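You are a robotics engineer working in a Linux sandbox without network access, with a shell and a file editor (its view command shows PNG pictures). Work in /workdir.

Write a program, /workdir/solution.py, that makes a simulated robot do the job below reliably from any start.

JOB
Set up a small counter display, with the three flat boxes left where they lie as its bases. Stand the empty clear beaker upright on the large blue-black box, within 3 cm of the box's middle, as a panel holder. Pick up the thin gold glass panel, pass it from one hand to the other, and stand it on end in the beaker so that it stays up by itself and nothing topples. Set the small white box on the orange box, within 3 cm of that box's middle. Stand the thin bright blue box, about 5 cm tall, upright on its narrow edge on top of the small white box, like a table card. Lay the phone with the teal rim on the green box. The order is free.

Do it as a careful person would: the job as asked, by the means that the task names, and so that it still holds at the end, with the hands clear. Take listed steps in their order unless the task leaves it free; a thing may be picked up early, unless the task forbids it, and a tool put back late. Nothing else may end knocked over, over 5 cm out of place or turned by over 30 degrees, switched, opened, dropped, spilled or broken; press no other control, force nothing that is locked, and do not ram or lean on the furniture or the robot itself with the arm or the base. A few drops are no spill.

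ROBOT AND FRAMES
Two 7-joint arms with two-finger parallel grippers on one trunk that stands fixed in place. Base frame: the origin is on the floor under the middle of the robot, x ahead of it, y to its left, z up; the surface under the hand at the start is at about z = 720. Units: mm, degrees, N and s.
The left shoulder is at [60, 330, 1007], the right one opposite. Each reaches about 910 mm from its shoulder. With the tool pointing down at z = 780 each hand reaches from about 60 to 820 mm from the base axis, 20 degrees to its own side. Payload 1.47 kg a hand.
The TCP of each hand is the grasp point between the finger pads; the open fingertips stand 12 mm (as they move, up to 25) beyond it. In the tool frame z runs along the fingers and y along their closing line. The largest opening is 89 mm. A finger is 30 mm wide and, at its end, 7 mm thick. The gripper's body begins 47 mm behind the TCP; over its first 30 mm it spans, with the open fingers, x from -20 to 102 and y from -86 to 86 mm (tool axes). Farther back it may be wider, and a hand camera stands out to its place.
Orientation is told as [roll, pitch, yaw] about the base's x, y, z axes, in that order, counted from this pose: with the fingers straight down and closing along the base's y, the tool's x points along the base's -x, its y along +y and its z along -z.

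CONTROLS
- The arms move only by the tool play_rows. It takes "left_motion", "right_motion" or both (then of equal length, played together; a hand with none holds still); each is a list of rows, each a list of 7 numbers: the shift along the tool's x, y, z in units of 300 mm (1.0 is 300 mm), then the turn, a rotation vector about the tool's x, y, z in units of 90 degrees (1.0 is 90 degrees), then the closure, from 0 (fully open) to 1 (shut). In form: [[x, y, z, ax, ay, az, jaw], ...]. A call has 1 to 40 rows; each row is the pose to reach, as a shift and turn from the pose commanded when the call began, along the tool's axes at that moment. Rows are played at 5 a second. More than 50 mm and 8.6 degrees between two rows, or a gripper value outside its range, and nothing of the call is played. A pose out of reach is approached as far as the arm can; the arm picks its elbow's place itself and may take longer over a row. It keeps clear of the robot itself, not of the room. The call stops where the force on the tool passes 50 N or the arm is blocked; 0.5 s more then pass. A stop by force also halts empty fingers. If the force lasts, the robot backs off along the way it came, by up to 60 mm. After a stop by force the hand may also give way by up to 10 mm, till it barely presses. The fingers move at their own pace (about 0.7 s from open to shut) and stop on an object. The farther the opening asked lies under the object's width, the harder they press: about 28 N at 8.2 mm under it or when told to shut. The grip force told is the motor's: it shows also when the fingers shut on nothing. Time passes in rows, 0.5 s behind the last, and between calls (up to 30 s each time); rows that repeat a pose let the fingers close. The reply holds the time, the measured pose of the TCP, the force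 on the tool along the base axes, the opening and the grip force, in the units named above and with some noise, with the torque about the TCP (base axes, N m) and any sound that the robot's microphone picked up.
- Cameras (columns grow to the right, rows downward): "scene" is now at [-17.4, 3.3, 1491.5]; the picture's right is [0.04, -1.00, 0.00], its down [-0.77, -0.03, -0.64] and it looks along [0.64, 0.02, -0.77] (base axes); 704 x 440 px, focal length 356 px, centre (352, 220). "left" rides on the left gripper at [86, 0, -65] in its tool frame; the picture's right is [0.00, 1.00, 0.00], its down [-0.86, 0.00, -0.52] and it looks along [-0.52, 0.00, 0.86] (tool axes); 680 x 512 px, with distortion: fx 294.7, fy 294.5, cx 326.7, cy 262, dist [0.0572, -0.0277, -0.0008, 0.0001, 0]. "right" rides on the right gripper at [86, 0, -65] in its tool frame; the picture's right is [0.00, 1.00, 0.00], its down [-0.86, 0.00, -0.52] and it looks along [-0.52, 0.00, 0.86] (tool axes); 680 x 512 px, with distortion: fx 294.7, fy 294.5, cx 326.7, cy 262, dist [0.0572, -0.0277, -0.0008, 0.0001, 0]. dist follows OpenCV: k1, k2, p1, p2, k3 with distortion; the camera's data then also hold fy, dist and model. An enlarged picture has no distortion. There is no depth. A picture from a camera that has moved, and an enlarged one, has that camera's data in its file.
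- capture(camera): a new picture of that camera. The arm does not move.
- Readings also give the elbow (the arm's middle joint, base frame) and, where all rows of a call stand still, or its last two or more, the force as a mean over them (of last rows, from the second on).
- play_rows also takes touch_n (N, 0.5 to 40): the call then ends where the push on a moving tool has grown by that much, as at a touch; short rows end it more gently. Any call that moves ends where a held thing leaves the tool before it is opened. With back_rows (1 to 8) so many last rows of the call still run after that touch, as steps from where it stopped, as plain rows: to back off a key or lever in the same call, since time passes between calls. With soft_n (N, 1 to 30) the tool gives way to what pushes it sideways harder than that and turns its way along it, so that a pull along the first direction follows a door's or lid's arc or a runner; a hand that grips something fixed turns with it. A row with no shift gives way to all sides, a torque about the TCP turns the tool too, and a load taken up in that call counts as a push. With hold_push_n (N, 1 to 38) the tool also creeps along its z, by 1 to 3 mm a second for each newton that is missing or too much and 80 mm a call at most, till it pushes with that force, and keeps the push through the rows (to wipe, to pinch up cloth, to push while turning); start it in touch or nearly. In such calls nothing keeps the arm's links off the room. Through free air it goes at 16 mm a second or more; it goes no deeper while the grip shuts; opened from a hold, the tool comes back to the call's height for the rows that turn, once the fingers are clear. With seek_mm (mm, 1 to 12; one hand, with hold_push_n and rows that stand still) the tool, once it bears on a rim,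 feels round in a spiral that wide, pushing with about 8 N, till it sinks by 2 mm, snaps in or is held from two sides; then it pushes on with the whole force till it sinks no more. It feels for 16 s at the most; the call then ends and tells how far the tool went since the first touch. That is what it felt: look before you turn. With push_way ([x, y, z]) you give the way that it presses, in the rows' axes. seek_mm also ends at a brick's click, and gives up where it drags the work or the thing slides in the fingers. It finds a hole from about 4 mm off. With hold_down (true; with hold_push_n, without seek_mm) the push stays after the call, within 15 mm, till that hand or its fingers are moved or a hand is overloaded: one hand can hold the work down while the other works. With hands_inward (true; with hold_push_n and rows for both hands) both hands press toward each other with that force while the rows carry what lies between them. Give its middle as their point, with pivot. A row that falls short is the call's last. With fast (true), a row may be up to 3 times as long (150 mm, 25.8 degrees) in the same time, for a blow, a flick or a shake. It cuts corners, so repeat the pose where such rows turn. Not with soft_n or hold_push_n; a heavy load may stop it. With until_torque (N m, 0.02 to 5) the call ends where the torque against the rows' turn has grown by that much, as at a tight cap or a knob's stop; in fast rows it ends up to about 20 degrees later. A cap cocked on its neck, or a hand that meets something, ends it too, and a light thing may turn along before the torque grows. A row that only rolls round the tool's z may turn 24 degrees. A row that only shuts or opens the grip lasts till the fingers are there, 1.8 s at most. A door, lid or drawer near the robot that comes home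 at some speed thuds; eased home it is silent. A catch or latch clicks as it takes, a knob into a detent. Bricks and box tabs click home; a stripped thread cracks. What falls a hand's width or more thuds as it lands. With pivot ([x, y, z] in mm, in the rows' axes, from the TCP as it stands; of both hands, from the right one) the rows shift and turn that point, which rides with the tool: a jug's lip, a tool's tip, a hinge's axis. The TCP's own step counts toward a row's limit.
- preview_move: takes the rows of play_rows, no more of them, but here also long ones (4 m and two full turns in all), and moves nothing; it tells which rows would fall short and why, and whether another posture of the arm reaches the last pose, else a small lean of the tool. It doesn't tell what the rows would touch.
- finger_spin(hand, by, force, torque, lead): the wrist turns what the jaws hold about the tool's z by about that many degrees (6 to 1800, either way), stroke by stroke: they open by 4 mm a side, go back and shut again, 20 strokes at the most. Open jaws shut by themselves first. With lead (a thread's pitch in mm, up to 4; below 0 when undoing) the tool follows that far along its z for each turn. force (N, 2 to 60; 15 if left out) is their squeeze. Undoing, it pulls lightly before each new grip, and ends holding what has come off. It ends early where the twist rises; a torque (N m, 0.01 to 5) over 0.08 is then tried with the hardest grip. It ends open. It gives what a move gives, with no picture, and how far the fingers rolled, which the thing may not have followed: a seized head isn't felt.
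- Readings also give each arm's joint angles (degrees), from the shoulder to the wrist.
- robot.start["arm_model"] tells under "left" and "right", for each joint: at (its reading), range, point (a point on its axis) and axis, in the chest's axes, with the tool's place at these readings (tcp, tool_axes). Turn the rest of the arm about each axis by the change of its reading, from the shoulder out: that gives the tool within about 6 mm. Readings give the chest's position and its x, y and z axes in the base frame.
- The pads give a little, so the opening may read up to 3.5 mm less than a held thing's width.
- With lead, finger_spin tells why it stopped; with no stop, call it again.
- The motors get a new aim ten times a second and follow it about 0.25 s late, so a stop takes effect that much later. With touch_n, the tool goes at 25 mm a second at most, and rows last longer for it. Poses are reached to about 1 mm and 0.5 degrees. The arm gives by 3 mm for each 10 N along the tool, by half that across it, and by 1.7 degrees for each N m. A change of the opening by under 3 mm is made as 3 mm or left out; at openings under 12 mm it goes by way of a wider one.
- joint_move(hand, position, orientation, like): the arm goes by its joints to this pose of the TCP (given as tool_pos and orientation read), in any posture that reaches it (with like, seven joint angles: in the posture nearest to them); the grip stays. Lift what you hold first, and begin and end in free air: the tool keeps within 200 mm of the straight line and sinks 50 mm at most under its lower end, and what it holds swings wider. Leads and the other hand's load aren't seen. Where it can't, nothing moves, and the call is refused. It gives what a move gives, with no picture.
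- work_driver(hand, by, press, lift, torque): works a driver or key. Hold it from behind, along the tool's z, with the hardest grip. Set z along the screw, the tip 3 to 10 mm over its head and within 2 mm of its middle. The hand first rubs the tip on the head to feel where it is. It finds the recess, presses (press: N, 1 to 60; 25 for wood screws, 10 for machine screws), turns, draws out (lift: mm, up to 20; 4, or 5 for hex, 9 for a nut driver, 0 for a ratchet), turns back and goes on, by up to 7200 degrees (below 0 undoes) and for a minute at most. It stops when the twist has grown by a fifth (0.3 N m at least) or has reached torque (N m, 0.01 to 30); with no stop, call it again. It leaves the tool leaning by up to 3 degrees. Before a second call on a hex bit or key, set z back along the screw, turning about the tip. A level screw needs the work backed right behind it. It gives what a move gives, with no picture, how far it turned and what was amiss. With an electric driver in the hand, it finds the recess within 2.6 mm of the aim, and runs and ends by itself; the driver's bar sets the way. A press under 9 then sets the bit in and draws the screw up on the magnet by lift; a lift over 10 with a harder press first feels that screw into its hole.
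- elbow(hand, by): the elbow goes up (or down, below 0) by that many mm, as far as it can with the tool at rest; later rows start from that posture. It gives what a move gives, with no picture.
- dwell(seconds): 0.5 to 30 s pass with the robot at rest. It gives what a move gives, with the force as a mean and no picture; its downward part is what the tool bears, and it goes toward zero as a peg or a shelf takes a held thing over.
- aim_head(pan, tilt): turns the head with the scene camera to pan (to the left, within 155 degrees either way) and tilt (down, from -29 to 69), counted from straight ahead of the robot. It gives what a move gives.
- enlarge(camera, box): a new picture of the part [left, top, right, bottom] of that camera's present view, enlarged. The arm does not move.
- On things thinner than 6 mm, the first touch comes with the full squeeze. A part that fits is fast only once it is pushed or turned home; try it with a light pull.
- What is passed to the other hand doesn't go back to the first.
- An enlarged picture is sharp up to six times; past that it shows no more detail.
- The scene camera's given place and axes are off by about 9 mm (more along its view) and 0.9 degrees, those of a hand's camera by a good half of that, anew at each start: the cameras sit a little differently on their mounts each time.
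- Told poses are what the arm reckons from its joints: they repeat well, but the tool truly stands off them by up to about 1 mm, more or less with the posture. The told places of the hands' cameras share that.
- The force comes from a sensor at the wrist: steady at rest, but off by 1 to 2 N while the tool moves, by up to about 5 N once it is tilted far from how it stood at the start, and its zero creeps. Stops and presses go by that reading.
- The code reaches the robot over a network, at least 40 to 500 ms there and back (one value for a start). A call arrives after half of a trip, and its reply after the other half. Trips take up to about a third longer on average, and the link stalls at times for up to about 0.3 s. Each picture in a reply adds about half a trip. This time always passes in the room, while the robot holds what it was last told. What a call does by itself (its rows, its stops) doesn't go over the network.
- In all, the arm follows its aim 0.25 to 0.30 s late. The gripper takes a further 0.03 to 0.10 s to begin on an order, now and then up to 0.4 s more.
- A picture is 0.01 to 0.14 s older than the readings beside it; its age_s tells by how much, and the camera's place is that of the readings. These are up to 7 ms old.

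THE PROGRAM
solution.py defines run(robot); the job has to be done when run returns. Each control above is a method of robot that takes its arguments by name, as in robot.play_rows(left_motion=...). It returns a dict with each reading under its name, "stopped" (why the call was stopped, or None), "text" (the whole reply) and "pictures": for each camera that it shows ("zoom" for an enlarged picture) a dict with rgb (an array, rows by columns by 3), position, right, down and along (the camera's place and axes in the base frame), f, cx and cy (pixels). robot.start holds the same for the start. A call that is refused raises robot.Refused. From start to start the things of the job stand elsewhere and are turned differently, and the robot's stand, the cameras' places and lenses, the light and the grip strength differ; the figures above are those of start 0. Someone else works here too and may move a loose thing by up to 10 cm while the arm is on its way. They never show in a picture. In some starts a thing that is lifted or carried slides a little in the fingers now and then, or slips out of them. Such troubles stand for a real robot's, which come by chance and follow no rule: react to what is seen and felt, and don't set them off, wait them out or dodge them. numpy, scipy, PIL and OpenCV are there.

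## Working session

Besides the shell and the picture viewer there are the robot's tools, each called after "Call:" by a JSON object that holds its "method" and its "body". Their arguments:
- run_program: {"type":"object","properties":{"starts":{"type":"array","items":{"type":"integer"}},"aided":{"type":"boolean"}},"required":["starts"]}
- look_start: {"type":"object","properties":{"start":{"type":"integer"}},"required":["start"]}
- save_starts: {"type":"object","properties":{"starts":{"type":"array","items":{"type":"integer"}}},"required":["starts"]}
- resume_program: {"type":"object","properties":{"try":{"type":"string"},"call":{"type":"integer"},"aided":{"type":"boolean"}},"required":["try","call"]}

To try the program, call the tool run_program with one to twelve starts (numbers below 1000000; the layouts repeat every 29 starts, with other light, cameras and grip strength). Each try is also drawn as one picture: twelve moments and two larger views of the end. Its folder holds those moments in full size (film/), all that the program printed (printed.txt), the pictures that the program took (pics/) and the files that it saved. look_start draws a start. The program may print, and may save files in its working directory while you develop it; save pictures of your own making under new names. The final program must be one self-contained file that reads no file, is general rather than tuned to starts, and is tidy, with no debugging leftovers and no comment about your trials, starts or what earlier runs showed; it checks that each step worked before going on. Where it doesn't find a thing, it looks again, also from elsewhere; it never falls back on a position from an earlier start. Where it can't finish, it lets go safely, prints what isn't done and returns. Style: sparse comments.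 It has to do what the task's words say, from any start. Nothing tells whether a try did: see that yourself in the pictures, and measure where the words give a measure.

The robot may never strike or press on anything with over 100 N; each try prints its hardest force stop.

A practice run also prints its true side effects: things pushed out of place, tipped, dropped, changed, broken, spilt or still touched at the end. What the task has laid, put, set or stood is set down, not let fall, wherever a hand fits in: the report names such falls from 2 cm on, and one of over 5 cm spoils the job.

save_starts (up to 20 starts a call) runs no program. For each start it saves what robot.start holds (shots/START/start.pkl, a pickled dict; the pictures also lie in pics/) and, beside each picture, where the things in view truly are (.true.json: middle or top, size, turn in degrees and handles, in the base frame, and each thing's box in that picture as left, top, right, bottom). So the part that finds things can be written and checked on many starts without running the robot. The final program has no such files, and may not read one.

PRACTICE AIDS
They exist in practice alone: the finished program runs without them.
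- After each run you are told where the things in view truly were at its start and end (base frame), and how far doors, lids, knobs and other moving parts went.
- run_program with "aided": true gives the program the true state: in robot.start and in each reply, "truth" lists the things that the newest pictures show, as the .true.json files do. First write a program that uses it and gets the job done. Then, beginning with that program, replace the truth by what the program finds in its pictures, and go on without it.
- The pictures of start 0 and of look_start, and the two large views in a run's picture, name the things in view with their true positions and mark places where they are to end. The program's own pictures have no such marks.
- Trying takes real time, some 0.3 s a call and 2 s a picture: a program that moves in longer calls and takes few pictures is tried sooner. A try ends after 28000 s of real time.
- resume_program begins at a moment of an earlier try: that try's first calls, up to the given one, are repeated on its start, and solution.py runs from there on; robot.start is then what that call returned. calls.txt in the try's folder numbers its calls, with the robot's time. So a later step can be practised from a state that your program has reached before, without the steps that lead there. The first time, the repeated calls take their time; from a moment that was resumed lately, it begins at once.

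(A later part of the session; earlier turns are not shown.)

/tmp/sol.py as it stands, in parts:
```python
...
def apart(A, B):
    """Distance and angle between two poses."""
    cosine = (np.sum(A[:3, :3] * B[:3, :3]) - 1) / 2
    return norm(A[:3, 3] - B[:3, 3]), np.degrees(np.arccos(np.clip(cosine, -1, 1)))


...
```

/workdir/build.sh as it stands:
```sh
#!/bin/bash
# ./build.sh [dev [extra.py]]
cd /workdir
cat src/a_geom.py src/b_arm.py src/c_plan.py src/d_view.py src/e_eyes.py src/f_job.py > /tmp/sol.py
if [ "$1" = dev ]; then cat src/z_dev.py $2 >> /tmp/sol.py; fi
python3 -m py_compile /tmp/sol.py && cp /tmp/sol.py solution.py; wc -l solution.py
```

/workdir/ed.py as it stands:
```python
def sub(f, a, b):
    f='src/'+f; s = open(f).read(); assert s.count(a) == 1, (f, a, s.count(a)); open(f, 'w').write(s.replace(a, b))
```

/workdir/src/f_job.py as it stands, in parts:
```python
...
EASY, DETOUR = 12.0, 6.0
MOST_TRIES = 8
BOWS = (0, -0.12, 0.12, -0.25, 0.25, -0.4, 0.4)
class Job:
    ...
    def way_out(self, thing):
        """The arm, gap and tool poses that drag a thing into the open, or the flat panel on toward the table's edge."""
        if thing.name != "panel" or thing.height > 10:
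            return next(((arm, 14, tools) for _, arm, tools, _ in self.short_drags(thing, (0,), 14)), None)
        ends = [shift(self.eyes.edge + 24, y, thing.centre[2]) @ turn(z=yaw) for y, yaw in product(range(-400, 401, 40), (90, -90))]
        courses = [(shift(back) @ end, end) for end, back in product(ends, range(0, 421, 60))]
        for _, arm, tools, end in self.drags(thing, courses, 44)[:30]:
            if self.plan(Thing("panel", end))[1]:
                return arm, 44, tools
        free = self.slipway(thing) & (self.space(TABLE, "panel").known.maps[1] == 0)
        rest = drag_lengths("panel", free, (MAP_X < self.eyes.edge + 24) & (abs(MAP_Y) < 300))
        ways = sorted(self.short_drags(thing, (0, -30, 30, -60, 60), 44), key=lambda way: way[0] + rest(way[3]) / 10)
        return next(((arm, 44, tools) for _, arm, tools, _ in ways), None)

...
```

```bash
cd /workdir; python3 - <<'E'
from ed import sub
sub('f_job.py','''for end, back in product(ends, range(0, 421, 60))]
''','''for end, back in product(ends, range(0, 421, 60))
                   if back or apart(thing.pose, end)[0] > 30]
''')
sub('f_job.py','MOST_TRIES = 8','MOST_TRIES = 10')
E
cat mkinject.py; cat extra.py | head -60; cat t_seek.py; ls runs | tail -40 | tr '\n' ' '
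```

```text
import pickle,sys
S=eval(sys.argv[1])
keys={tuple(round(v) for v in pickle.load(open(f'shots/{n}/start.pkl','rb'))['left_tool_pos']):s for n,s in S.items()}
open('extra.py','w').write('SCEN='+repr(keys)+'''
def dev_run(job):
    here=np.array(job.readings["left_tool_pos"])
    scen=[s for k,s in SCEN.items() if norm(here-k)<3]
    print("scenario",scen)
    if scen:
        name,passed,mode,value,height=scen[0]; inner=Job.travel; state=[]
        def travel(self,arm,goal):
            if arm.load and arm.load.name==name and (name!="panel" or self.passed==passed) and not state:
                state.append(1)
                if mode=="route":
                    space=self.space(); legs=min((self.lowest_route(arm,goal,b,space) for b in BOWS),key=lambda l:self.hazard(arm,l[1],space))
                    path=np.vstack(legs)[1:]; k=max(int(len(path)*value),1)
                    arm.move(path[:k]); print("DROP",show(arm.load)); arm.opening=OPEN; arm.move(path[k:k+5] if len(path)>k else path[-1:])
                elif mode=="offset":
                    inner(self,arm,shift(*value,height)@goal); print("DROP",show(arm.load)); arm.set_opening(OPEN)
                elif mode=="onto":
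                    o=self.things[value[0]]; c=o.pose@shift(value[1],value[2])
                    Ts=np.array([shift(c[0,3],c[1,3],o.top+height)@turn(z=heading(o.pose[:3,0])+a+d)@inverse(arm.in_hand) for a in (value[3],value[3]+180) for d in (0,-10,10,-20,20)])
                    T=Ts[np.argmin(arm.strain(Ts)+np.minimum(self.space().hand_cost(arm,Ts,OPEN),50)+np.array([0,1,1,2,2]*2))]
                    inner(self,arm,T); print("DROP",show(arm.load)); arm.set_opening(OPEN)
                elif mode=="axis":
                    P=goal@arm.in_hand; d=P[:3,:3]@np.array([*value,0.0])
                    if d[0]*d[0]>d[1]*d[1] and d[0]<0 or d[1]*d[1]>=d[0]*d[0] and d[1]<0: d=-d
                    inner(self,arm,shift(*d+[0,0,height])@goal); print("DROP",show(arm.load)); arm.set_opening(OPEN)
                else:
                    sp=self.spots_on_table(arm.load); p=sp.poses[np.argmin(sp.costs)][:3,3]
                    Ts=[shift(p[0],p[1],TABLE+height)@turn(z=a)@turn(*s*value*arm.pose[:3,0])@shift(*-arm.load.centre)@arm.pose for a in range(-90,91,30) for s in (1,-1)]
                    Ts=np.array(Ts); T=Ts[np.argmin(arm.strain(Ts)+self.space().hand_cost(arm,Ts,OPEN)-arm.posture(Ts)[2]/50)]
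                    inner(self,arm,T); print("DROP",show(arm.load)); arm.set_opening(OPEN)
                arm.opening=0.0; arm.readings[arm.side+"_gripper_force"]=0
                raise Trouble("injected drop")
            return inner(self,arm,goal)
        Job.travel=travel
    job.run()
''')
SCEN={(358, 158, 1110): ('panel', False, 'onto', ('phone', 0, 10, 60), 60), (405, 223, 1049): ('panel', False, 'onto', ('phone', 10, -20, 30), 60), (350, 176, 1144): ('phone', 0, 'offset', (3, 3), 25), (417, 201, 1076): ('beaker', 0, 'offset', (0, 0), -10), (392, 246, 1109): ('white box', 0, 'offset', (3, -3), 15), (415, 205, 1050): ('blue box', 0, 'offset', (0, 0), -22), (377, 269, 1080): ('panel', True, 'offset', (0, 0), 0), (355, 166, 1141): ('panel', True, 'offset', (0, 0), 0), (330, 210, 1152): ('panel', True, 'route', 0.5, 0), (402, 229, 1051): ('panel', True, 'route', 0.75, 0), (369, 132, 1126): ('panel', False, 'route', 0.5, 0), (344, 186, 1106): ('panel', False, 'onto', ('stand', -110, 110, 90), 20)}
def dev_run(job):
    here=np.array(job.readings["left_tool_pos"])
    scen=[s for k,s in SCEN.items() if norm(here-k)<3]
    print("scenario",scen)
    if scen:
        name,passed,mode,value,height=scen[0]; inner=Job.travel; state=[]
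        def travel(self,arm,goal):
            if arm.load and arm.load.name==name and (name!="panel" or self.passed==passed) and not state:
                state.append(1)
                if mode=="route":
                    space=self.space(); legs=min((self.lowest_route(arm,goal,b,space) for b in BOWS),key=lambda l:self.hazard(arm,l[1],space))
                    path=np.vstack(legs)[1:]; k=max(int(len(path)*value),1)
                    arm.move(path[:k]); print("DROP",show(arm.load)); arm.opening=OPEN; arm.move(path[k:k+5] if len(path)>k else path[-1:])
                elif mode=="offset":
                    inner(self,arm,shift(*value,height)@goal); print("DROP",show(arm.load)); arm.set_opening(OPEN)
                elif mode=="onto":
                    o=self.things[value[0]]; c=o.pose@shift(value[1],value[2])
                    Ts=np.array([shift(c[0,3],c[1,3],o.top+height)@turn(z=heading(o.pose[:3,0])+a+d)@inverse(arm.in_hand) for a in (value[3],value[3]+180) for d in (0,-10,10,-20,20)])
                    T=Ts[np.argmin(arm.strain(Ts)+np.minimum(self.space().hand_cost(arm,Ts,OPEN),50)+np.array([0,1,1,2,2]*2))]
                    inner(self,arm,T); print("DROP",show(arm.load)); arm.set_opening(OPEN)
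                elif mode=="axis":
                    P=goal@arm.in_hand; d=P[:3,:3]@np.array([*value,0.0])
                    if d[0]*d[0]>d[1]*d[1] and d[0]<0 or d[1]*d[1]>=d[0]*d[0] and d[1]<0: d=-d
                    inner(self,arm,shift(*d+[0,0,height])@goal); print("DROP",show(arm.load)); arm.set_opening(OPEN)
                else:
                    sp=self.spots_on_table(arm.load); p=sp.poses[np.argmin(sp.costs)][:3,3]
                    Ts=[shift(p[0],p[1],TABLE+height)@turn(z=a)@turn(*s*value*arm.pose[:3,0])@shift(*-arm.load.centre)@arm.pose for a in range(-90,91,30) for s in (1,-1)]
                    Ts=np.array(Ts); T=Ts[np.argmin(arm.strain(Ts)+self.space().hand_cost(arm,Ts,OPEN)-arm.posture(Ts)[2]/50)]
                    inner(self,arm,T); print("DROP",show(arm.load)); arm.set_opening(OPEN)
                arm.opening=0.0; arm.readings[arm.side+"_gripper_force"]=0
                raise Trouble("injected drop")
            return inner(self,arm,goal)
        Job.travel=travel
    job.run()
from rr import *
import re
def tilt(t): return round(float(np.degrees(np.arccos(abs(t.pose[2,2])))))
for r in sorted(glob.glob('runs/01[5-8]_*'))[int(sys.argv[1])::2]:
    txt=open(r+'/dbg.txt').read()
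    if '< seek' not in txt: continue
    run=r[5:]; n=len(after_drop(run)[3]); done=set()
    for w in range(min(n,4)):
        J,views,T,g=after_drop(run,w)
        if len(views)<6: continue
        for name in GOALS:
            t=J.things.get(name) or Thing(name,np.eye(4))
            if t in J.loads() or (name,tuple(T[name]['centre'])) in done: continue
            if norm(t.centre-T[name]['centre'])>12:
                done.add((name,tuple(T[name]['centre']))); t0=time.time(); ok=J.eyes.seek(name,views); t=J.things.get(name,t)
                print(run,w,name,ok,'err',(t.centre-T[name]['centre']).round(),'tilt',tilt(t),T[name]['tilt'],T[name]['centre'],f'{time.time()-t0:.0f}s',flush=True)
022_start204 022_start205 022_start206 022_start207 022_start208 022_start209 022_start210 022_start211 023_start212 023_start213 023_start214 023_start215 023_start216 023_start217 023_start218 023_start219 023_start220 023_start221 023_start222 023_start223 024_start213 024_start217 024_start223 024_start224 024_start225 024_start226 024_start227 024_start228 025_start1 025_start10 025_start14 025_start16 025_start19 025_start32 025_start35 025_start37 025_start39 025_start4 025_start6 025_start7 
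```

```bash
cd /workdir; (timeout 560 python3 t_seek.py 0 > o1.txt 2>&1 &) ; timeout 560 python3 t_seek.py 1 > o2.txt 2>&1; sleep 10; cat o1.txt o2.txt | grep -E "panel|Error|Trace" | cut -c1-160; echo; cat o1.txt o2.txt | grep -v panel | cut -c1-160
```

```text
017_start0 0 panel True err [1. 1. 0.] tilt 0 0 [588.0, -160.0, 721.0] 4s
017_start15 0 panel True err [-0. -0.  0.] tilt 0 0 [649.0, -85.0, 721.0] 4s
017_start3 2 panel True err [-2. -0.  0.] tilt 0 180 [527.0, -108.0, 721.0] 3s
017_start3 3 panel False err [ -96.  -80. -741.] tilt 0 180 [96.0, 80.0, 741.0] 4s
018_start0 0 panel True err [0. 1. 0.] tilt 0 0 [554.0, -114.0, 721.0] 4s
018_start15 0 panel True err [-1. -0.  0.] tilt 0 0 [650.0, -94.0, 721.0] 4s
017_start2 0 panel True err [-0. -1.  2.] tilt 2 180 [586.0, -104.0, 721.0] 4s
017_start2 1 panel True err [ 1. -1.  0.] tilt 0 0 [611.0, -38.0, 721.0] 4s
018_start2 0 panel False err [-446.   48. -721.] tilt 0 0 [446.0, -48.0, 721.0] 4s
018_start6 0 panel False err [-115.  174.   96.] tilt 0 0 [896.0, -173.0, 721.0] 4s

015_start10 0 beaker True err [-0.  0. -0.] tilt 0 0 [540.0, -250.0, 778.0] 3s
015_start19 0 phone True err [-0. -0.  0.] tilt 0 0 [630.0, -235.0, 724.0] 2s
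015_start24 0 phone True err [1. 1. 0.] tilt 0 0 [718.0, 73.0, 724.0] 2s
017_start12 0 beaker True err [ 0. -2.  1.] tilt 90 89 [488.0, -217.0, 759.0] 4s
017_start12 1 beaker True err [ -1.   3. -44.] tilt 2 179 [524.0, 14.0, 852.0] 4s
017_start12 1 phone True err [-132. -539.   22.] tilt 0 0 [577.0, 174.0, 724.0] 2s
017_start3 0 phone True err [-1.  0.  0.] tilt 0 0 [618.0, 108.0, 724.0] 2s
017_start3 1 phone True err [ 1.  1. -2.] tilt 2 0 [615.0, 107.0, 724.0] 2s
017_start8 0 blue box True err [-0.  0.  0.] tilt 0 0 [580.0, 269.0, 745.0] 5s
018_start12 0 beaker True err [ 0. -0. -0.] tilt 0 0 [638.0, -121.0, 778.0] 4s
018_start19 0 phone True err [0. 0. 0.] tilt 15 14 [689.0, -419.0, 742.0] 2s
015_start5 0 phone True err [-1. -1.  0.] tilt 0 0 [488.0, -318.0, 746.0] 2s
016_start140 0 blue box True err [ 0. -0.  0.] tilt 0 0 [530.0, 318.0, 745.0] 4s
016_start142 0 phone True err [ 0. -0.  0.] tilt 0 0 [643.0, 60.0, 724.0] 2s
016_start142 1 blue box True err [0. 1. 0.] tilt 0 0 [664.0, 329.0, 745.0] 5s
017_start11 0 beaker True err [-0.  1. -0.] tilt 0 0 [542.0, 0.0, 778.0] 4s
017_start13 0 phone True err [-2. -2.  0.] tilt 0 0 [473.0, -178.0, 746.0] 2s
017_start13 1 phone True err [-2. -2.  0.] tilt 0 0 [472.0, -180.0, 746.0] 2s
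018_start11 0 phone True err [ 1. -0. -2.] tilt 24 22 [487.0, -231.0, 737.0] 3s
018_start13 0 phone True err [-1.  0.  0.] tilt 0 0 [736.0, 208.0, 724.0] 2s
018_start13 1 phone True err [-2. -2. -1.] tilt 10 11 [437.0, -129.0, 738.0] 2s
018_start17 0 beaker True err [-0.  0. -0.] tilt 0 0 [688.0, -135.0, 778.0] 4s
018_start9 0 white box True err [-0. -1.  0.] tilt 0 0 [525.0, -88.0, 733.0] 5s
```

```bash
cd /workdir; cat rr.py; grep -nE "truth (phone|beaker)|seek|Setback|sweep|let_go|DROP" runs/017_start12/dbg.txt | cut -c1-170 | head -40
```

```text
"""Replay of the review after a drop."""
from rh import *
def after_drop(run,which=-1):
    log=load('runs/'+run)
    k0=max(k for k,e in enumerate(log) if e['tag'].startswith('survey'))+1
    J=job_at(log,k0); J.eyes.carve(survey_views(J,log)); cl,bare=J.eyes.clutter,J.eyes.bare
    groups=[]
    for k,e in enumerate(log):
        if e['tag'].startswith('review/sweep'):
            if not groups or groups[-1][-1]!=k-1 or len(groups[-1])==10: groups.append([])
            groups[-1].append(k)
    g=groups[which]; J=job_at(log,g[-1]); J.eyes.clutter,J.eyes.bare=cl,bare
    views=[view(J,log[k]) for k in g]; T={}
    for e in log[:g[-1]+1]: T.update(truth(e))
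    return J,views,T,groups
def crops(J,views,c,things=(),span=130,n=5):
    ims=[]
    for v in views:
        px,d=v.project(np.array([c],float)); s=span*v.K[0,0]/d[0]
        im=np.clip(v.rgb,0,255).astype(np.uint8)[...,::-1].copy()
        M=np.array([[120/s,0,120-px[0,0]*120/s],[0,120/s,120-px[0,1]*120/s]]); im=cv2.warpAffine(im,M,(240,240))
        for t in things:
            p=v.project(t.solid())[0]@M[:,:2].T+M[:,2]; cv2.polylines(im,[cv2.convexHull(p.round().astype(np.int32))],True,(0,0,255),1)
        ims.append(im)
    ims+=[np.zeros_like(ims[0])]*(-len(ims)%n)
    return np.vstack([np.hstack(ims[i:i+n]) for i in range(0,len(ims),n)])
4:[1]   > sweep (call 1 pic 0) 
19:[56]   < sweep [] 
41:[86] DROP beaker [610.1, -125.0, 850.2] yaw -0 tilt 35 ERR [120.1, 25.0, 72.2]
45:[88] Setback: injected drop
49:[100]       truth beaker ([488.0, -217.0, 759.0], 178.0, 89) [715.0, 803.0]
57:[100]   > sweep (call 46 pic 16) 
71:[154]   < sweep ['beaker'] 
72:[154]   < seek True beaker [488.1, -219.0, 760.0] yaw 167 tilt 90 ERR [0.1, -2.0, 1.0] cpu 2.9
82:[179]       truth beaker ([524.0, 14.0, 852.0], 26.0, 179) [793.0, 910.0]
87:[184]   > let_go (call 82 pic 28) beaker [520.7, 13.4, 812.5] yaw 111 tilt 0 ERR [-3.3, -0.6, -39.5]
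110:[238] Setback: the phone slipped out of the right hand
120:[246]   > sweep (call 115 pic 34) 
134:[300]   < sweep ['phone'] 
135:[300]   < seek True phone [444.7, -365.3, 746.0] yaw 117 tilt 0 ERR [-132.3, -539.3, 22.0] 
149:[323]   > let_go (call 150 pic 46) white box [519.6, 330.4, 757.4] yaw 43 tilt 0 ERR [-234.4, 110.4, 24.4]
164:[345]   > let_go (call 163 pic 49) blue box [519.7, 330.3, 795.4] yaw 43 tilt 0 ERR [-208.3, -79.7, 50.4]
192:[410]       truth beaker ([523.0, 16.0, 813.0], 26.0, 180) [755.0, 870.0]
196:[410]       truth phone ([445.0, -365.0, 746.0], -64.0, 0) [742.0, 750.0]
218:[430] Setback: the panel does not clear the beaker's rim
259:[467] Setback: the panel does not clear the beaker's rim
301:[503] Setback: the panel does not clear the beaker's rim
344:[542] Setback: the panel does not clear the beaker's rim
382:[578] Setback: the panel does not clear the beaker's rim
425:[618] Setback: the panel does not clear the beaker's rim
428:[621]       truth beaker ([524.0, 16.0, 812.0], 27.0, 180) [755.0, 870.0]
462:[657] Setback: the panel does not clear the beaker's rim
480:[675] Setback: the panel slipped out of the left hand
```

```bash
cd /workdir; P="'panel'"; python3 mkinject.py "{32:($P,True,'route',0.5,0),35:($P,True,'route',0.75,0),39:($P,False,'route',0.5,0),2:($P,True,'route',0.3,0),3:($P,False,'route',0.3,0),5:($P,True,'route',0.9,0),8:($P,False,'route',0.8,0),9:($P,True,'route',0.6,0),11:($P,False,'route',0.15,0),13:($P,True,'route',0.5,0),17:($P,False,'route',0.6,0),20:($P,True,'route',0.7,0)}"; ./build.sh; timeout 500 python3 fake.py 0 2>&1 | tail -5 | cut -c1-200; ./build.sh dev extra.py
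```

```text
1526 solution.py
0 | beake l 0.0 (0.0)   [phone 36] | white l 0.3 (0.2)   [phone 36] | blue  l 0.2 (0.2)   [phone 36] | panel r 5.6 (0.8)  [phone 14] | phone l 13.6 (3.8)  -> [510, -175, 724] | phone r 1.2 (0.2)   t 2
1665 solution.py
```

Call:
{"method": "run_program", "body": {"starts": [32,35,39,2,3,5,8,9,11,13,17,20], "aided": true}}

```text
start 32: the program ran to its end; ended at 385 s after 178 calls; force stops 0; side effects: none; picture: runs/026_start32/film.png
truly, at the start (base frame, mm): clear water beaker middle [390.0, -200.0, 778.0], turned 90.0 degrees; screen box middle [315.0, 63.0, 737.0], turned -15.0 degrees; gold glass back middle [630.0, -100.0, 816.0], turned 90.0 degrees; wipes box middle [574.0, 235.0, 733.0], turned 143.0 degrees; back cover box middle [395.0, 284.0, 732.0], turned 145.0 degrees; blue flux box middle [623.0, 334.0, 745.0], turned 104.0 degrees; teal phone middle [684.0, 136.0, 724.0], turned 178.0 degrees; battery box middle [436.0, -374.0, 731.0], turned -124.0 degrees
truly, at the end (base frame, mm): clear water beaker middle [317.0, 62.0, 813.0], turned 89.0 degrees; screen box middle [315.0, 63.0, 737.0], turned -15.0 degrees; gold glass back middle [280.0, -198.0, 721.0], turned 0.0 degrees; wipes box middle [392.0, 285.0, 758.0], turned 145.0 degrees; back cover box middle [395.0, 284.0, 732.0], turned 145.0 degrees; blue flux box middle [393.0, 285.0, 796.0], turned 55.0 degrees; teal phone middle [441.0, -375.0, 746.0], turned -125.0 degrees; battery box middle [436.0, -374.0, 731.0], turned -124.0 degrees; charge key middle [566.0, -625.0, 742.0], slid to -0.0 (shut 0.0, open 2.0); battery charger middle [605.0, -580.0, 732.0], turned -90.0 degrees; black circuit board middle [600.0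, -215.0, 721.0], turned 82.0 degrees; cotton bud pot middle [630.0, -100.0, 768.0], turned 90.0 degrees; gold phone middle [605.0, -350.0, 723.0], turned -180.0 degrees
truly, parts that move: charge key slides from 0 (shut) to 2 (open) mm: -0 at the start, -0 to -0 on the way, -0 at the end; new phone battery pull tab turns from -9 (shut) to 180 (open) degrees: -9 at the start, -9 to -9 on the way, -9 at the end; ports drawer slides from 0 (shut) to 105 (open) mm: 0 at the start, 0 to 0 on the way, 0 at the end; brackets drawer slides from 0 (shut) to 105 (open) mm: 0 at the start, 0 to 0 on the way, 0 at the end; scrap drawer slides from 0 (shut) to 105 (open) mm: 0 at the start, 0 to 0 on the way, 0 at the end; new phone battery lead turns from -10 (shut) to 170 (open) degrees: -0.1 at the start, -0.1 to -0.1 on the way, -0.1 at the end; cameras drawer slides from 0 (shut) to 105 (open) mm: 0 at the start, 0 to 0 on the way, 0 at the end; alcohol pump dish slides from 0 (shut) to 4 (open) mm: -0 at the start, -0 to -0 on the way, -0 at the end

start 35: the program ran to its end; ended at 554 s after 255 calls; force stops 0; side effects: none; picture: runs/026_start35/film.png
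truly, at the start (base frame, mm): clear water beaker middle [540.0, -100.0, 778.0], turned 90.0 degrees; screen box middle [552.0, 125.0, 737.0], turned -89.0 degrees; gold glass back middle [780.0, 0.0, 816.0], turned 90.0 degrees; wipes box middle [805.0, 322.0, 733.0], turned 152.0 degrees; back cover box middle [591.0, 407.0, 732.0], turned -158.0 degrees; blue flux box middle [735.0, 448.0, 745.0], turned 82.0 degrees; teal phone middle [733.0, 172.0, 724.0], turned 36.0 degrees; battery box middle [488.0, -236.0, 731.0], turned -150.0 degrees; cotton bud pot middle [780.0, 0.0, 767.0], turned 90.0 degrees; black circuit board middle [750.0, -115.0, 721.0], turned 82.0 degrees
truly, at the end (base frame, mm): clear water beaker middle [552.0, 125.0, 813.0], turned 0.0 degrees; screen box middle [552.0, 125.0, 737.0], turned -89.0 degrees; gold glass back middle [669.0, 19.0, 721.0], turned -178.0 degrees; wipes box middle [592.0, 408.0, 758.0], turned -158.0 degrees; back cover box middle [591.0, 407.0, 732.0], turned -158.0 degrees; blue flux box middle [590.0, 409.0, 796.0], turned 22.0 degrees; teal phone middle [489.0, -236.0, 746.0], turned 30.0 degrees; battery box middle [488.0, -236.0, 731.0], turned -150.0 degrees; red phone middle [550.0, 650.0, 724.0], turned 90.0 degrees
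truly, parts that move: new phone battery pull tab turns from -9 (shut) to 180 (open) degrees: -9 at the start, -9 to -9 on the way, -9 at the end; charge key slides from 0 (shut) to 2 (open) mm: -0 at the start, -0 to -0 on the way, -0 at the end; alcohol pump dish slides from 0 (shut) to 4 (open) mm: -0 at the start, -0 to -0 on the way, -0 at the end; flat phone battery lead turns from -10 (shut) to 170 (open) degrees: -0.1 at the start, -0.1 to -0.1 on the way, -0.1 at the end; ports drawer slides from 0 (shut) to 105 (open) mm: 0 at the start, 0 to 0 on the way, 0 at the end; brackets drawer slides from 0 (shut) to 105 (open) mm: 0 at the start, 0 to 0 on the way, 0 at the end; scrap drawer slides from 0 (shut) to 105 (open) mm: 0 at the start, 0 to 0 on the way, 0 at the end; new phone battery lead turns from -10 (shut) to 170 (open) degrees: -0.1 at the start, -0.1 to -0.1 on the way, -0.1 at the end

start 39: the program ran to its end; ended at 631 s after 282 calls; force stops 0; side effects: none; picture: runs/026_start39/film.png
truly, at the start (base frame, mm): clear water beaker middle [540.0, -250.0, 778.0], turned 90.0 degrees; screen box middle [540.0, -75.0, 737.0], turned 143.0 degrees; gold glass back middle [780.0, -150.0, 816.0], turned 90.0 degrees; wipes box middle [700.0, 115.0, 733.0], turned -94.0 degrees; back cover box middle [486.0, 150.0, 732.0], turned -174.0 degrees; blue flux box middle [713.0, 318.0, 745.0], turned 84.0 degrees; teal phone middle [721.0, -19.0, 724.0], turned 164.0 degrees; battery box middle [570.0, -375.0, 731.0], turned -103.0 degrees
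truly, at the end (base frame, mm): clear water beaker middle [541.0, -75.0, 813.0], turned 53.0 degrees; screen box middle [540.0, -75.0, 737.0], turned 143.0 degrees; gold glass back middle [423.0, 323.0, 721.0], turned 179.0 degrees; wipes box middle [487.0, 149.0, 758.0], turned 96.0 degrees; back cover box middle [486.0, 150.0, 732.0], turned -174.0 degrees; blue flux box middle [486.0, 149.0, 796.0], turned 7.0 degrees; teal phone middle [574.0, -375.0, 746.0], turned -102.0 degrees; battery box middle [570.0, -375.0, 731.0], turned -103.0 degrees; red phone middle [550.0, 500.0, 724.0], turned 90.0 degrees
truly, parts that move: new phone battery pull tab turns from -9 (shut) to 180 (open) degrees: -9 at the start, -9 to -9 on the way, -9 at the end; ports drawer slides from 0 (shut) to 105 (open) mm: 0 at the start, 0 to 0 on the way, 0 at the end; brackets drawer slides from 0 (shut) to 105 (open) mm: 0 at the start, 0 to 0 on the way, 0 at the end; scrap drawer slides from 0 (shut) to 105 (open) mm: 0 at the start, 0 to 0 on the way, 0 at the end; alcohol pump dish slides from 0 (shut) to 4 (open) mm: -0 at the start, -0 to -0 on the way, -0 at the end; new phone battery lead turns from -10 (shut) to 170 (open) degrees: -0.1 at the start, -0.1 to -0.1 on the way, -0.1 at the end; cameras drawer slides from 0 (shut) to 105 (open) mm: 0 at the start, 0 to 0 on the way, 0 at the end; trays drawer slides from 0 (shut) to 105 (open) mm: 0 at the start, 0 to 0 on the way, 0 at the end

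start 2: the program ran to its end; ended at 582 s after 244 calls; force stops 0; side effects: glued back on the floor; picture: runs/026_start2/film.png
truly, at the start (base frame, mm): clear water beaker middle [540.0, -150.0, 778.0], turned 90.0 degrees; screen box middle [506.0, 92.0, 737.0], turned -5.0 degrees; gold glass back middle [780.0, -50.0, 816.0], turned 90.0 degrees; wipes box middle [703.0, 278.0, 733.0], turned 86.0 degrees; back cover box middle [466.0, 325.0, 732.0], turned -9.0 degrees; blue flux box middle [694.0, 353.0, 745.0], turned 140.0 degrees; teal phone middle [734.0, 124.0, 724.0], turned -70.0 degrees; battery box middle [484.0, -303.0, 731.0], turned -132.0 degrees
truly, at the end (base frame, mm): clear water beaker middle [505.0, 91.0, 813.0], turned 85.0 degrees; screen box middle [506.0, 92.0, 737.0], turned -5.0 degrees; gold glass back middle [237.0, 624.0, 1.0], turned -156.0 degrees; wipes box middle [464.0, 327.0, 758.0], turned 171.0 degrees; back cover box middle [466.0, 325.0, 732.0], turned -9.0 degrees; blue flux box middle [464.0, 329.0, 796.0], turned 82.0 degrees; teal phone middle [485.0, -304.0, 746.0], turned -102.0 degrees; battery box middle [484.0, -303.0, 731.0], turned -132.0 degrees; red phone middle [550.0, 600.0, 724.0], turned 90.0 degrees
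truly, parts that move: new phone battery pull tab turns from -9 (shut) to 180 (open) degrees: -9 at the start, -9 to -9 on the way, -9 at the end; ports drawer slides from 0 (shut) to 105 (open) mm: 0 at the start, 0 to 0 on the way, 0 at the end; charge key slides from 0 (shut) to 2 (open) mm: -0 at the start, -0 to -0 on the way, -0 at the end; alcohol pump dish slides from 0 (shut) to 4 (open) mm: -0 at the start, -0 to -0 on the way, -0 at the end; brackets drawer slides from 0 (shut) to 105 (open) mm: 0 at the start, 0 to 0 on the way, 0 at the end; scrap drawer slides from 0 (shut) to 105 (open) mm: 0 at the start, 0 to 0 on the way, 0 at the end; new phone battery lead turns from -10 (shut) to 170 (open) degrees: -0.1 at the start, -0.1 to -0.1 on the way, -0.1 at the end; cameras drawer slides from 0 (shut) to 105 (open) mm: 0 at the start, 0 to 0 on the way, 0 at the end

start 3: the program ran to its end; ended at 394 s after 187 calls; force stops 0; side effects: none; picture: runs/026_start3/film.png
truly, at the start (base frame, mm): clear water beaker middle [390.0, -200.0, 778.0], turned 90.0 degrees; screen box middle [315.0, 63.0, 737.0], turned -15.0 degrees; gold glass back middle [630.0, -100.0, 816.0], turned 90.0 degrees; wipes box middle [574.0, 235.0, 733.0], turned 143.0 degrees; back cover box middle [395.0, 284.0, 732.0], turned 145.0 degrees; blue flux box middle [623.0, 334.0, 745.0], turned 104.0 degrees; teal phone middle [684.0, 136.0, 724.0], turned 178.0 degrees; battery box middle [436.0, -374.0, 731.0], turned -124.0 degrees; cotton bud pot middle [630.0, -100.0, 767.0], turned 90.0 degrees
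truly, at the end (base frame, mm): clear water beaker middle [313.0, 64.0, 813.0], turned 96.0 degrees; screen box middle [315.0, 63.0, 737.0], turned -15.0 degrees; gold glass back middle [313.0, 64.0, 857.0], turned -23.0 degrees; wipes box middle [394.0, 287.0, 758.0], turned 144.0 degrees; back cover box middle [395.0, 284.0, 732.0], turned 145.0 degrees; blue flux box middle [394.0, 285.0, 796.0], turned 144.0 degrees; teal phone middle [434.0, -375.0, 746.0], turned -125.0 degrees; battery box middle [436.0, -374.0, 731.0], turned -124.0 degrees; red phone middle [400.0, 550.0, 724.0], turned 90.0 degrees; charge key middle [566.0, -625.0, 742.0], slid to -0.0 (shut 0.0, open 2.0); battery charger middle [605.0, -580.0, 732.0], turned -90.0 degrees; blue circuit board middle [590.0, 610.0, 721.0], turned 102.0 degrees; gold phone middle [605.0, -350.0, 723.0], turned -180.0 degrees
truly, parts that move: charge key slides from 0 (shut) to 2 (open) mm: -0 at the start, -0 to -0 on the way, -0 at the end; new phone battery pull tab turns from -9 (shut) to 180 (open) degrees: -9 at the start, -9 to -9 on the way, -9 at the end; new phone battery lead turns from -10 (shut) to 170 (open) degrees: -0.1 at the start, -0.1 to -0.1 on the way, -0.1 at the end; ports drawer slides from 0 (shut) to 105 (open) mm: 0 at the start, 0 to 0 on the way, 0 at the end; brackets drawer slides from 0 (shut) to 105 (open) mm: 0 at the start, 0 to 0 on the way, 0 at the end; cameras drawer slides from 0 (shut) to 105 (open) mm: 0 at the start, 0 to 0 on the way, 0 at the end; alcohol pump dish slides from 0 (shut) to 4 (open) mm: -0 at the start, -0 to -0 on the way, -0 at the end; old phone battery pull tab turns from -9 (shut) to 180 (open) degrees: -9 at the start, -9 to -9 on the way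, -9 at the end

start 5: the program ran to its end; ended at 538 s after 235 calls; force stops 0; side effects: glued back on the floor; picture: runs/026_start5/film.png
truly, at the start (base frame, mm): clear water beaker middle [540.0, -150.0, 778.0], turned 90.0 degrees; screen box middle [498.0, 2.0, 737.0], turned 59.0 degrees; gold glass back middle [780.0, -50.0, 816.0], turned 90.0 degrees; wipes box middle [651.0, 281.0, 733.0], turned 6.0 degrees; back cover box middle [522.0, 327.0, 732.0], turned -143.0 degrees; blue flux box middle [703.0, 373.0, 745.0], turned -66.0 degrees; teal phone middle [619.0, 168.0, 724.0], turned 92.0 degrees; battery box middle [487.0, -316.0, 731.0], turned -61.0 degrees
truly, at the end (base frame, mm): clear water beaker middle [494.0, 1.0, 813.0], turned 151.0 degrees; screen box middle [498.0, 2.0, 737.0], turned 59.0 degrees; gold glass back middle [738.0, 25.0, 1.0], turned -82.0 degrees; wipes box middle [522.0, 328.0, 758.0], turned 37.0 degrees; back cover box middle [523.0, 327.0, 732.0], turned -143.0 degrees; blue flux box middle [521.0, 329.0, 796.0], turned 37.0 degrees; teal phone middle [486.0, -318.0, 746.0], turned -61.0 degrees; battery box middle [487.0, -316.0, 731.0], turned -61.0 degrees; red phone middle [550.0, 600.0, 724.0], turned 90.0 degrees
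truly, parts that move: new phone battery pull tab turns from -9 (shut) to 180 (open) degrees: -9 at the start, -9 to -9 on the way, -9 at the end; ports drawer slides from 0 (shut) to 105 (open) mm: 0 at the start, 0 to 0 on the way, 0 at the end; charge key slides from 0 (shut) to 2 (open) mm: -0 at the start, -0 to -0 on the way, -0 at the end; alcohol pump dish slides from 0 (shut) to 4 (open) mm: -0 at the start, -0 to -0 on the way, -0 at the end; flat phone battery lead turns from -10 (shut) to 170 (open) degrees: -0.1 at the start, -0.1 to -0.1 on the way, -0.1 at the end; brackets drawer slides from 0 (shut) to 105 (open) mm: 0 at the start, 0 to 0 on the way, 0 at the end; scrap drawer slides from 0 (shut) to 105 (open) mm: 0 at the start, 0 to 0 on the way, 0 at the end; cameras drawer slides from 0 (shut) to 105 (open) mm: 0 at the start, 0 to 0 on the way, 0 at the end

start 8: the program ran to its end; ended at 495 s after 214 calls; force stops 0; side effects: none; picture: runs/026_start8/film.png
truly, at the start (base frame, mm): clear water beaker middle [540.0, -150.0, 778.0], turned 90.0 degrees; screen box middle [485.0, 97.0, 737.0], turned 49.0 degrees; gold glass back middle [780.0, -50.0, 816.0], turned 90.0 degrees; wipes box middle [713.0, 284.0, 733.0], turned -119.0 degrees; back cover box middle [468.0, 308.0, 732.0], turned 138.0 degrees; blue flux box middle [640.0, 346.0, 745.0], turned 1.0 degrees; teal phone middle [742.0, 93.0, 724.0], turned -14.0 degrees; battery box middle [557.0, -302.0, 731.0], turned -99.0 degrees
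truly, at the end (base frame, mm): clear water beaker middle [485.0, 94.0, 813.0], turned 138.0 degrees; screen box middle [485.0, 97.0, 737.0], turned 49.0 degrees; gold glass back middle [487.0, 96.0, 857.0], turned 38.0 degrees; wipes box middle [468.0, 308.0, 758.0], turned -42.0 degrees; back cover box middle [468.0, 308.0, 732.0], turned 138.0 degrees; blue flux box middle [469.0, 308.0, 796.0], turned -132.0 degrees; teal phone middle [559.0, -302.0, 746.0], turned 66.0 degrees; battery box middle [557.0, -302.0, 731.0], turned -99.0 degrees; red phone middle [550.0, 600.0, 724.0], turned 90.0 degrees
truly, parts that move: new phone battery pull tab turns from -9 (shut) to 180 (open) degrees: -9 at the start, -9 to -9 on the way, -9 at the end; ports drawer slides from 0 (shut) to 105 (open) mm: 0 at the start, 0 to 0 on the way, 0 at the end; charge key slides from 0 (shut) to 2 (open) mm: -0 at the start, -0 to -0 on the way, -0 at the end; alcohol pump dish slides from 0 (shut) to 4 (open) mm: -0 at the start, -0 to -0 on the way, -0 at the end; brackets drawer slides from 0 (shut) to 105 (open) mm: 0 at the start, 0 to 0 on the way, 0 at the end; scrap drawer slides from 0 (shut) to 105 (open) mm: 0 at the start, 0 to 0 on the way, 0 at the end; new phone battery lead turns from -10 (shut) to 170 (open) degrees: -0.1 at the start, -0.1 to -0.1 on the way, -0.1 at the end; cameras drawer slides from 0 (shut) to 105 (open) mm: 0 at the start, 0 to 0 on the way, 0 at the end

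start 9: the program ran to its end; ended at 495 s after 208 calls; force stops 0; side effects: none; picture: runs/026_start9/film.png
truly, at the start (base frame, mm): clear water beaker middle [540.0, -200.0, 778.0], turned 90.0 degrees; screen box middle [560.0, 41.0, 737.0], turned -22.0 degrees; gold glass back middle [780.0, -100.0, 816.0], turned 90.0 degrees; wipes box middle [822.0, 222.0, 733.0], turned 90.0 degrees; back cover box middle [554.0, 262.0, 732.0], turned 135.0 degrees; blue flux box middle [732.0, 354.0, 745.0], turned -17.0 degrees; teal phone middle [753.0, 97.0, 724.0], turned 142.0 degrees; battery box middle [518.0, -372.0, 731.0], turned -125.0 degrees
truly, at the end (base frame, mm): clear water beaker middle [562.0, 42.0, 813.0], turned 67.0 degrees; screen box middle [560.0, 41.0, 737.0], turned -22.0 degrees; gold glass back middle [562.0, 41.0, 857.0], turned 84.0 degrees; wipes box middle [554.0, 261.0, 758.0], turned -45.0 degrees; back cover box middle [554.0, 262.0, 732.0], turned 135.0 degrees; blue flux box middle [554.0, 261.0, 796.0], turned -45.0 degrees; teal phone middle [520.0, -375.0, 746.0], turned -140.0 degrees; battery box middle [518.0, -372.0, 731.0], turned -125.0 degrees; red phone middle [550.0, 550.0, 724.0], turned 90.0 degrees
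truly, parts that move: new phone battery pull tab turns from -9 (shut) to 180 (open) degrees: -9 at the start, -9 to -9 on the way, -9 at the end; ports drawer slides from 0 (shut) to 105 (open) mm: 0 at the start, 0 to 0 on the way, 0 at the end; brackets drawer slides from 0 (shut) to 105 (open) mm: 0 at the start, 0 to 0 on the way, 0 at the end; alcohol pump dish slides from 0 (shut) to 4 (open) mm: -0 at the start, -0 to -0 on the way, -0 at the end; charge key slides from 0 (shut) to 2 (open) mm: -0 at the start, -0 to -0 on the way, -0 at the end; new phone battery lead turns from -10 (shut) to 170 (open) degrees: -0.1 at the start, -0.1 to -0.1 on the way, -0.1 at the end; scrap drawer slides from 0 (shut) to 105 (open) mm: 0 at the start, 0 to 0 on the way, 0 at the end; cameras drawer slides from 0 (shut) to 105 (open) mm: 0 at the start, 0 to 0 on the way, 0 at the end

start 11: the program ran to its end; ended at 400 s after 198 calls; force stops 0; side effects: none; picture: runs/026_start11/film.png
truly, at the start (base frame, mm): clear water beaker middle [490.0, -100.0, 778.0], turned 90.0 degrees; screen box middle [453.0, 83.0, 737.0], turned -49.0 degrees; gold glass back middle [730.0, 0.0, 816.0], turned 90.0 degrees; wipes box middle [529.0, 236.0, 733.0], turned -126.0 degrees; back cover box middle [500.0, 350.0, 732.0], turned 90.0 degrees; blue flux box middle [663.0, 374.0, 745.0], turned -59.0 degrees; teal phone middle [706.0, 189.0, 724.0], turned -95.0 degrees; battery box middle [447.0, -282.0, 731.0], turned 47.0 degrees
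truly, at the end (base frame, mm): clear water beaker middle [456.0, 84.0, 813.0], turned 41.0 degrees; screen box middle [453.0, 83.0, 737.0], turned -49.0 degrees; gold glass back middle [457.0, 84.0, 857.0], turned -158.0 degrees; wipes box middle [500.0, 350.0, 758.0], turned -180.0 degrees; back cover box middle [500.0, 350.0, 732.0], turned 90.0 degrees; blue flux box middle [501.0, 350.0, 796.0], turned -90.0 degrees; teal phone middle [446.0, -281.0, 746.0], turned -133.0 degrees; battery box middle [447.0, -282.0, 731.0], turned 47.0 degrees; red phone middle [500.0, 650.0, 724.0], turned 90.0 degrees; charge key middle [666.0, -525.0, 742.0], slid to -0.0 (shut 0.0, open 2.0)
truly, parts that move: charge key slides from 0 (shut) to 2 (open) mm: -0 at the start, -0 to -0 on the way, -0 at the end; new phone battery pull tab turns from -9 (shut) to 180 (open) degrees: -9 at the start, -9 to -9 on the way, -9 at the end; ports drawer slides from 0 (shut) to 105 (open) mm: 0 at the start, 0 to 0 on the way, 0 at the end; new phone battery lead turns from -10 (shut) to 170 (open) degrees: -0.1 at the start, -0.1 to -0.1 on the way, -0.1 at the end; alcohol pump dish slides from 0 (shut) to 4 (open) mm: -0 at the start, -0 to -0 on the way, -0 at the end; flat phone battery lead turns from -10 (shut) to 170 (open) degrees: -0.1 at the start, -0.1 to -0.1 on the way, -0.1 at the end; brackets drawer slides from 0 (shut) to 105 (open) mm: 0 at the start, 0 to 0 on the way, 0 at the end; scrap drawer slides from 0 (shut) to 105 (open) mm: 0 at the start, 0 to 0 on the way, 0 at the end

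start 13: the program ran to its end; ended at 549 s after 288 calls; force stops 0; side effects: none; picture: runs/026_start13/film.png
truly, at the start (base frame, mm): clear water beaker middle [540.0, -100.0, 778.0], turned 90.0 degrees; screen box middle [593.0, 174.0, 737.0], turned 0.0 degrees; gold glass back middle [780.0, 0.0, 816.0], turned 90.0 degrees; wipes box middle [700.0, 290.0, 733.0], turned 90.0 degrees; back cover box middle [449.0, 326.0, 732.0], turned 172.0 degrees; blue flux box middle [613.0, 376.0, 745.0], turned 73.0 degrees; teal phone middle [735.0, 208.0, 724.0], turned 92.0 degrees; battery box middle [473.0, -225.0, 731.0], turned -160.0 degrees
truly, at the end (base frame, mm): clear water beaker middle [594.0, 177.0, 813.0], turned 92.0 degrees; screen box middle [593.0, 174.0, 737.0], turned 0.0 degrees; gold glass back middle [594.0, 177.0, 857.0], turned -64.0 degrees; wipes box middle [448.0, 326.0, 758.0], turned 82.0 degrees; back cover box middle [449.0, 326.0, 732.0], turned 172.0 degrees; blue flux box middle [449.0, 327.0, 796.0], turned 82.0 degrees; teal phone middle [472.0, -227.0, 746.0], turned 20.0 degrees; battery box middle [473.0, -225.0, 731.0], turned -160.0 degrees; red phone middle [550.0, 650.0, 724.0], turned 90.0 degrees
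truly, parts that move: new phone battery pull tab turns from -9 (shut) to 180 (open) degrees: -9 at the start, -9 to -9 on the way, -9 at the end; charge key slides from 0 (shut) to 2 (open) mm: -0 at the start, -0 to -0 on the way, -0 at the end; alcohol pump dish slides from 0 (shut) to 4 (open) mm: -0 at the start, -0 to -0 on the way, -0 at the end; flat phone battery lead turns from -10 (shut) to 170 (open) degrees: -0.1 at the start, -0.1 to -0.1 on the way, -0.1 at the end; swivel cap turns from 0 (shut) to 360 (open) degrees: 0 at the start, 0 to 0 on the way, 0 at the end; old phone battery pull tab turns from -9 (shut) to 180 (open) degrees: -9 at the start, -9 to -9 on the way, -9 at the end; ports drawer slides from 0 (shut) to 105 (open) mm: 0 at the start, 0 to 0 on the way, 0 at the end; brackets drawer slides from 0 (shut) to 105 (open) mm: 0 at the start, 0 to 0 on the way, 0 at the end

start 17: the program ran to its end; ended at 444 s after 206 calls; force stops 0; side effects: none; picture: runs/026_start17/film.png
truly, at the start (base frame, mm): clear water beaker middle [540.0, -150.0, 778.0], turned 90.0 degrees; screen box middle [509.0, 7.0, 737.0], turned 62.0 degrees; gold glass back middle [780.0, -50.0, 816.0], turned 90.0 degrees; wipes box middle [632.0, 193.0, 733.0], turned -123.0 degrees; back cover box middle [479.0, 232.0, 732.0], turned 60.0 degrees; blue flux box middle [582.0, 388.0, 745.0], turned -139.0 degrees; teal phone middle [734.0, 252.0, 724.0], turned -17.0 degrees; battery box middle [528.0, -256.0, 731.0], turned 84.0 degrees; cotton bud pot middle [780.0, -50.0, 767.0], turned 90.0 degrees; black circuit board middle [750.0, -165.0, 721.0], turned 82.0 degrees
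truly, at the end (base frame, mm): clear water beaker middle [510.0, 7.0, 813.0], turned 153.0 degrees; screen box middle [509.0, 7.0, 737.0], turned 62.0 degrees; gold glass back middle [511.0, 7.0, 857.0], turned -81.0 degrees; wipes box middle [478.0, 233.0, 758.0], turned -120.0 degrees; back cover box middle [479.0, 232.0, 732.0], turned 60.0 degrees; blue flux box middle [479.0, 235.0, 796.0], turned -120.0 degrees; teal phone middle [527.0, -256.0, 746.0], turned -96.0 degrees; battery box middle [528.0, -256.0, 731.0], turned 84.0 degrees; red phone middle [550.0, 600.0, 724.0], turned 90.0 degrees
truly, parts that move: new phone battery pull tab turns from -9 (shut) to 180 (open) degrees: -9 at the start, -9 to -9 on the way, -9 at the end; ports drawer slides from 0 (shut) to 105 (open) mm: 0 at the start, 0 to 0 on the way, 0 at the end; charge key slides from 0 (shut) to 2 (open) mm: -0 at the start, -0 to -0 on the way, -0 at the end; alcohol pump dish slides from 0 (shut) to 4 (open) mm: -0 at the start, -0 to -0 on the way, -0 at the end; brackets drawer slides from 0 (shut) to 105 (open) mm: 0 at the start, 0 to 0 on the way, 0 at the end; scrap drawer slides from 0 (shut) to 105 (open) mm: 0 at the start, 0 to 0 on the way, 0 at the end; old phone battery pull tab turns from -9 (shut) to 180 (open) degrees: -9 at the start, -9 to -9 on the way, -9 at the end; old phone battery lead turns from -10 (shut) to 170 (open) degrees: -0.1 at the start, -0.1 to -0.1 on the way, -0.1 at the end

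start 20: the program ran to its end; ended at 437 s after 222 calls; force stops 0; side effects: none; picture: runs/026_start20/film.png
truly, at the start (base frame, mm): clear water beaker middle [540.0, -150.0, 778.0], turned 90.0 degrees; screen box middle [533.0, 21.0, 737.0], turned 119.0 degrees; gold glass back middle [780.0, -50.0, 816.0], turned 90.0 degrees; wipes box middle [602.0, 165.0, 733.0], turned -33.0 degrees; back cover box middle [469.0, 250.0, 732.0], turned -91.0 degrees; blue flux box middle [627.0, 334.0, 745.0], turned 64.0 degrees; teal phone middle [784.0, 219.0, 724.0], turned -167.0 degrees; battery box middle [501.0, -287.0, 731.0], turned -24.0 degrees
truly, at the end (base frame, mm): clear water beaker middle [534.0, 24.0, 813.0], turned 28.0 degrees; screen box middle [533.0, 21.0, 737.0], turned 119.0 degrees; gold glass back middle [533.0, 23.0, 857.0], turned 56.0 degrees; wipes box middle [467.0, 250.0, 758.0], turned 90.0 degrees; back cover box middle [467.0, 252.0, 732.0], turned -91.0 degrees; blue flux box middle [468.0, 249.0, 796.0], turned 90.0 degrees; teal phone middle [501.0, -290.0, 746.0], turned 171.0 degrees; battery box middle [501.0, -287.0, 731.0], turned -24.0 degrees; red phone middle [550.0, 600.0, 724.0], turned 90.0 degrees
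truly, parts that move: new phone battery pull tab turns from -9 (shut) to 180 (open) degrees: -9 at the start, -9 to -9 on the way, -9 at the end; ports drawer slides from 0 (shut) to 105 (open) mm: 0 at the start, 0 to 0 on the way, 0 at the end; charge key slides from 0 (shut) to 2 (open) mm: -0 at the start, -0 to -0 on the way, -0 at the end; alcohol pump dish slides from 0 (shut) to 4 (open) mm: -0 at the start, -0 to -0 on the way, -0 at the end; brackets drawer slides from 0 (shut) to 105 (open) mm: 0 at the start, 0 to 0 on the way, 0 at the end; scrap drawer slides from 0 (shut) to 105 (open) mm: 0 at the start, 0 to 0 on the way, 0 at the end; cameras drawer slides from 0 (shut) to 105 (open) mm: 0 at the start, 0 to 0 on the way, 0 at the end; trays drawer slides from 0 (shut) to 105 (open) mm: 0 at the start, 0 to 0 on the way, 0 at the end
```

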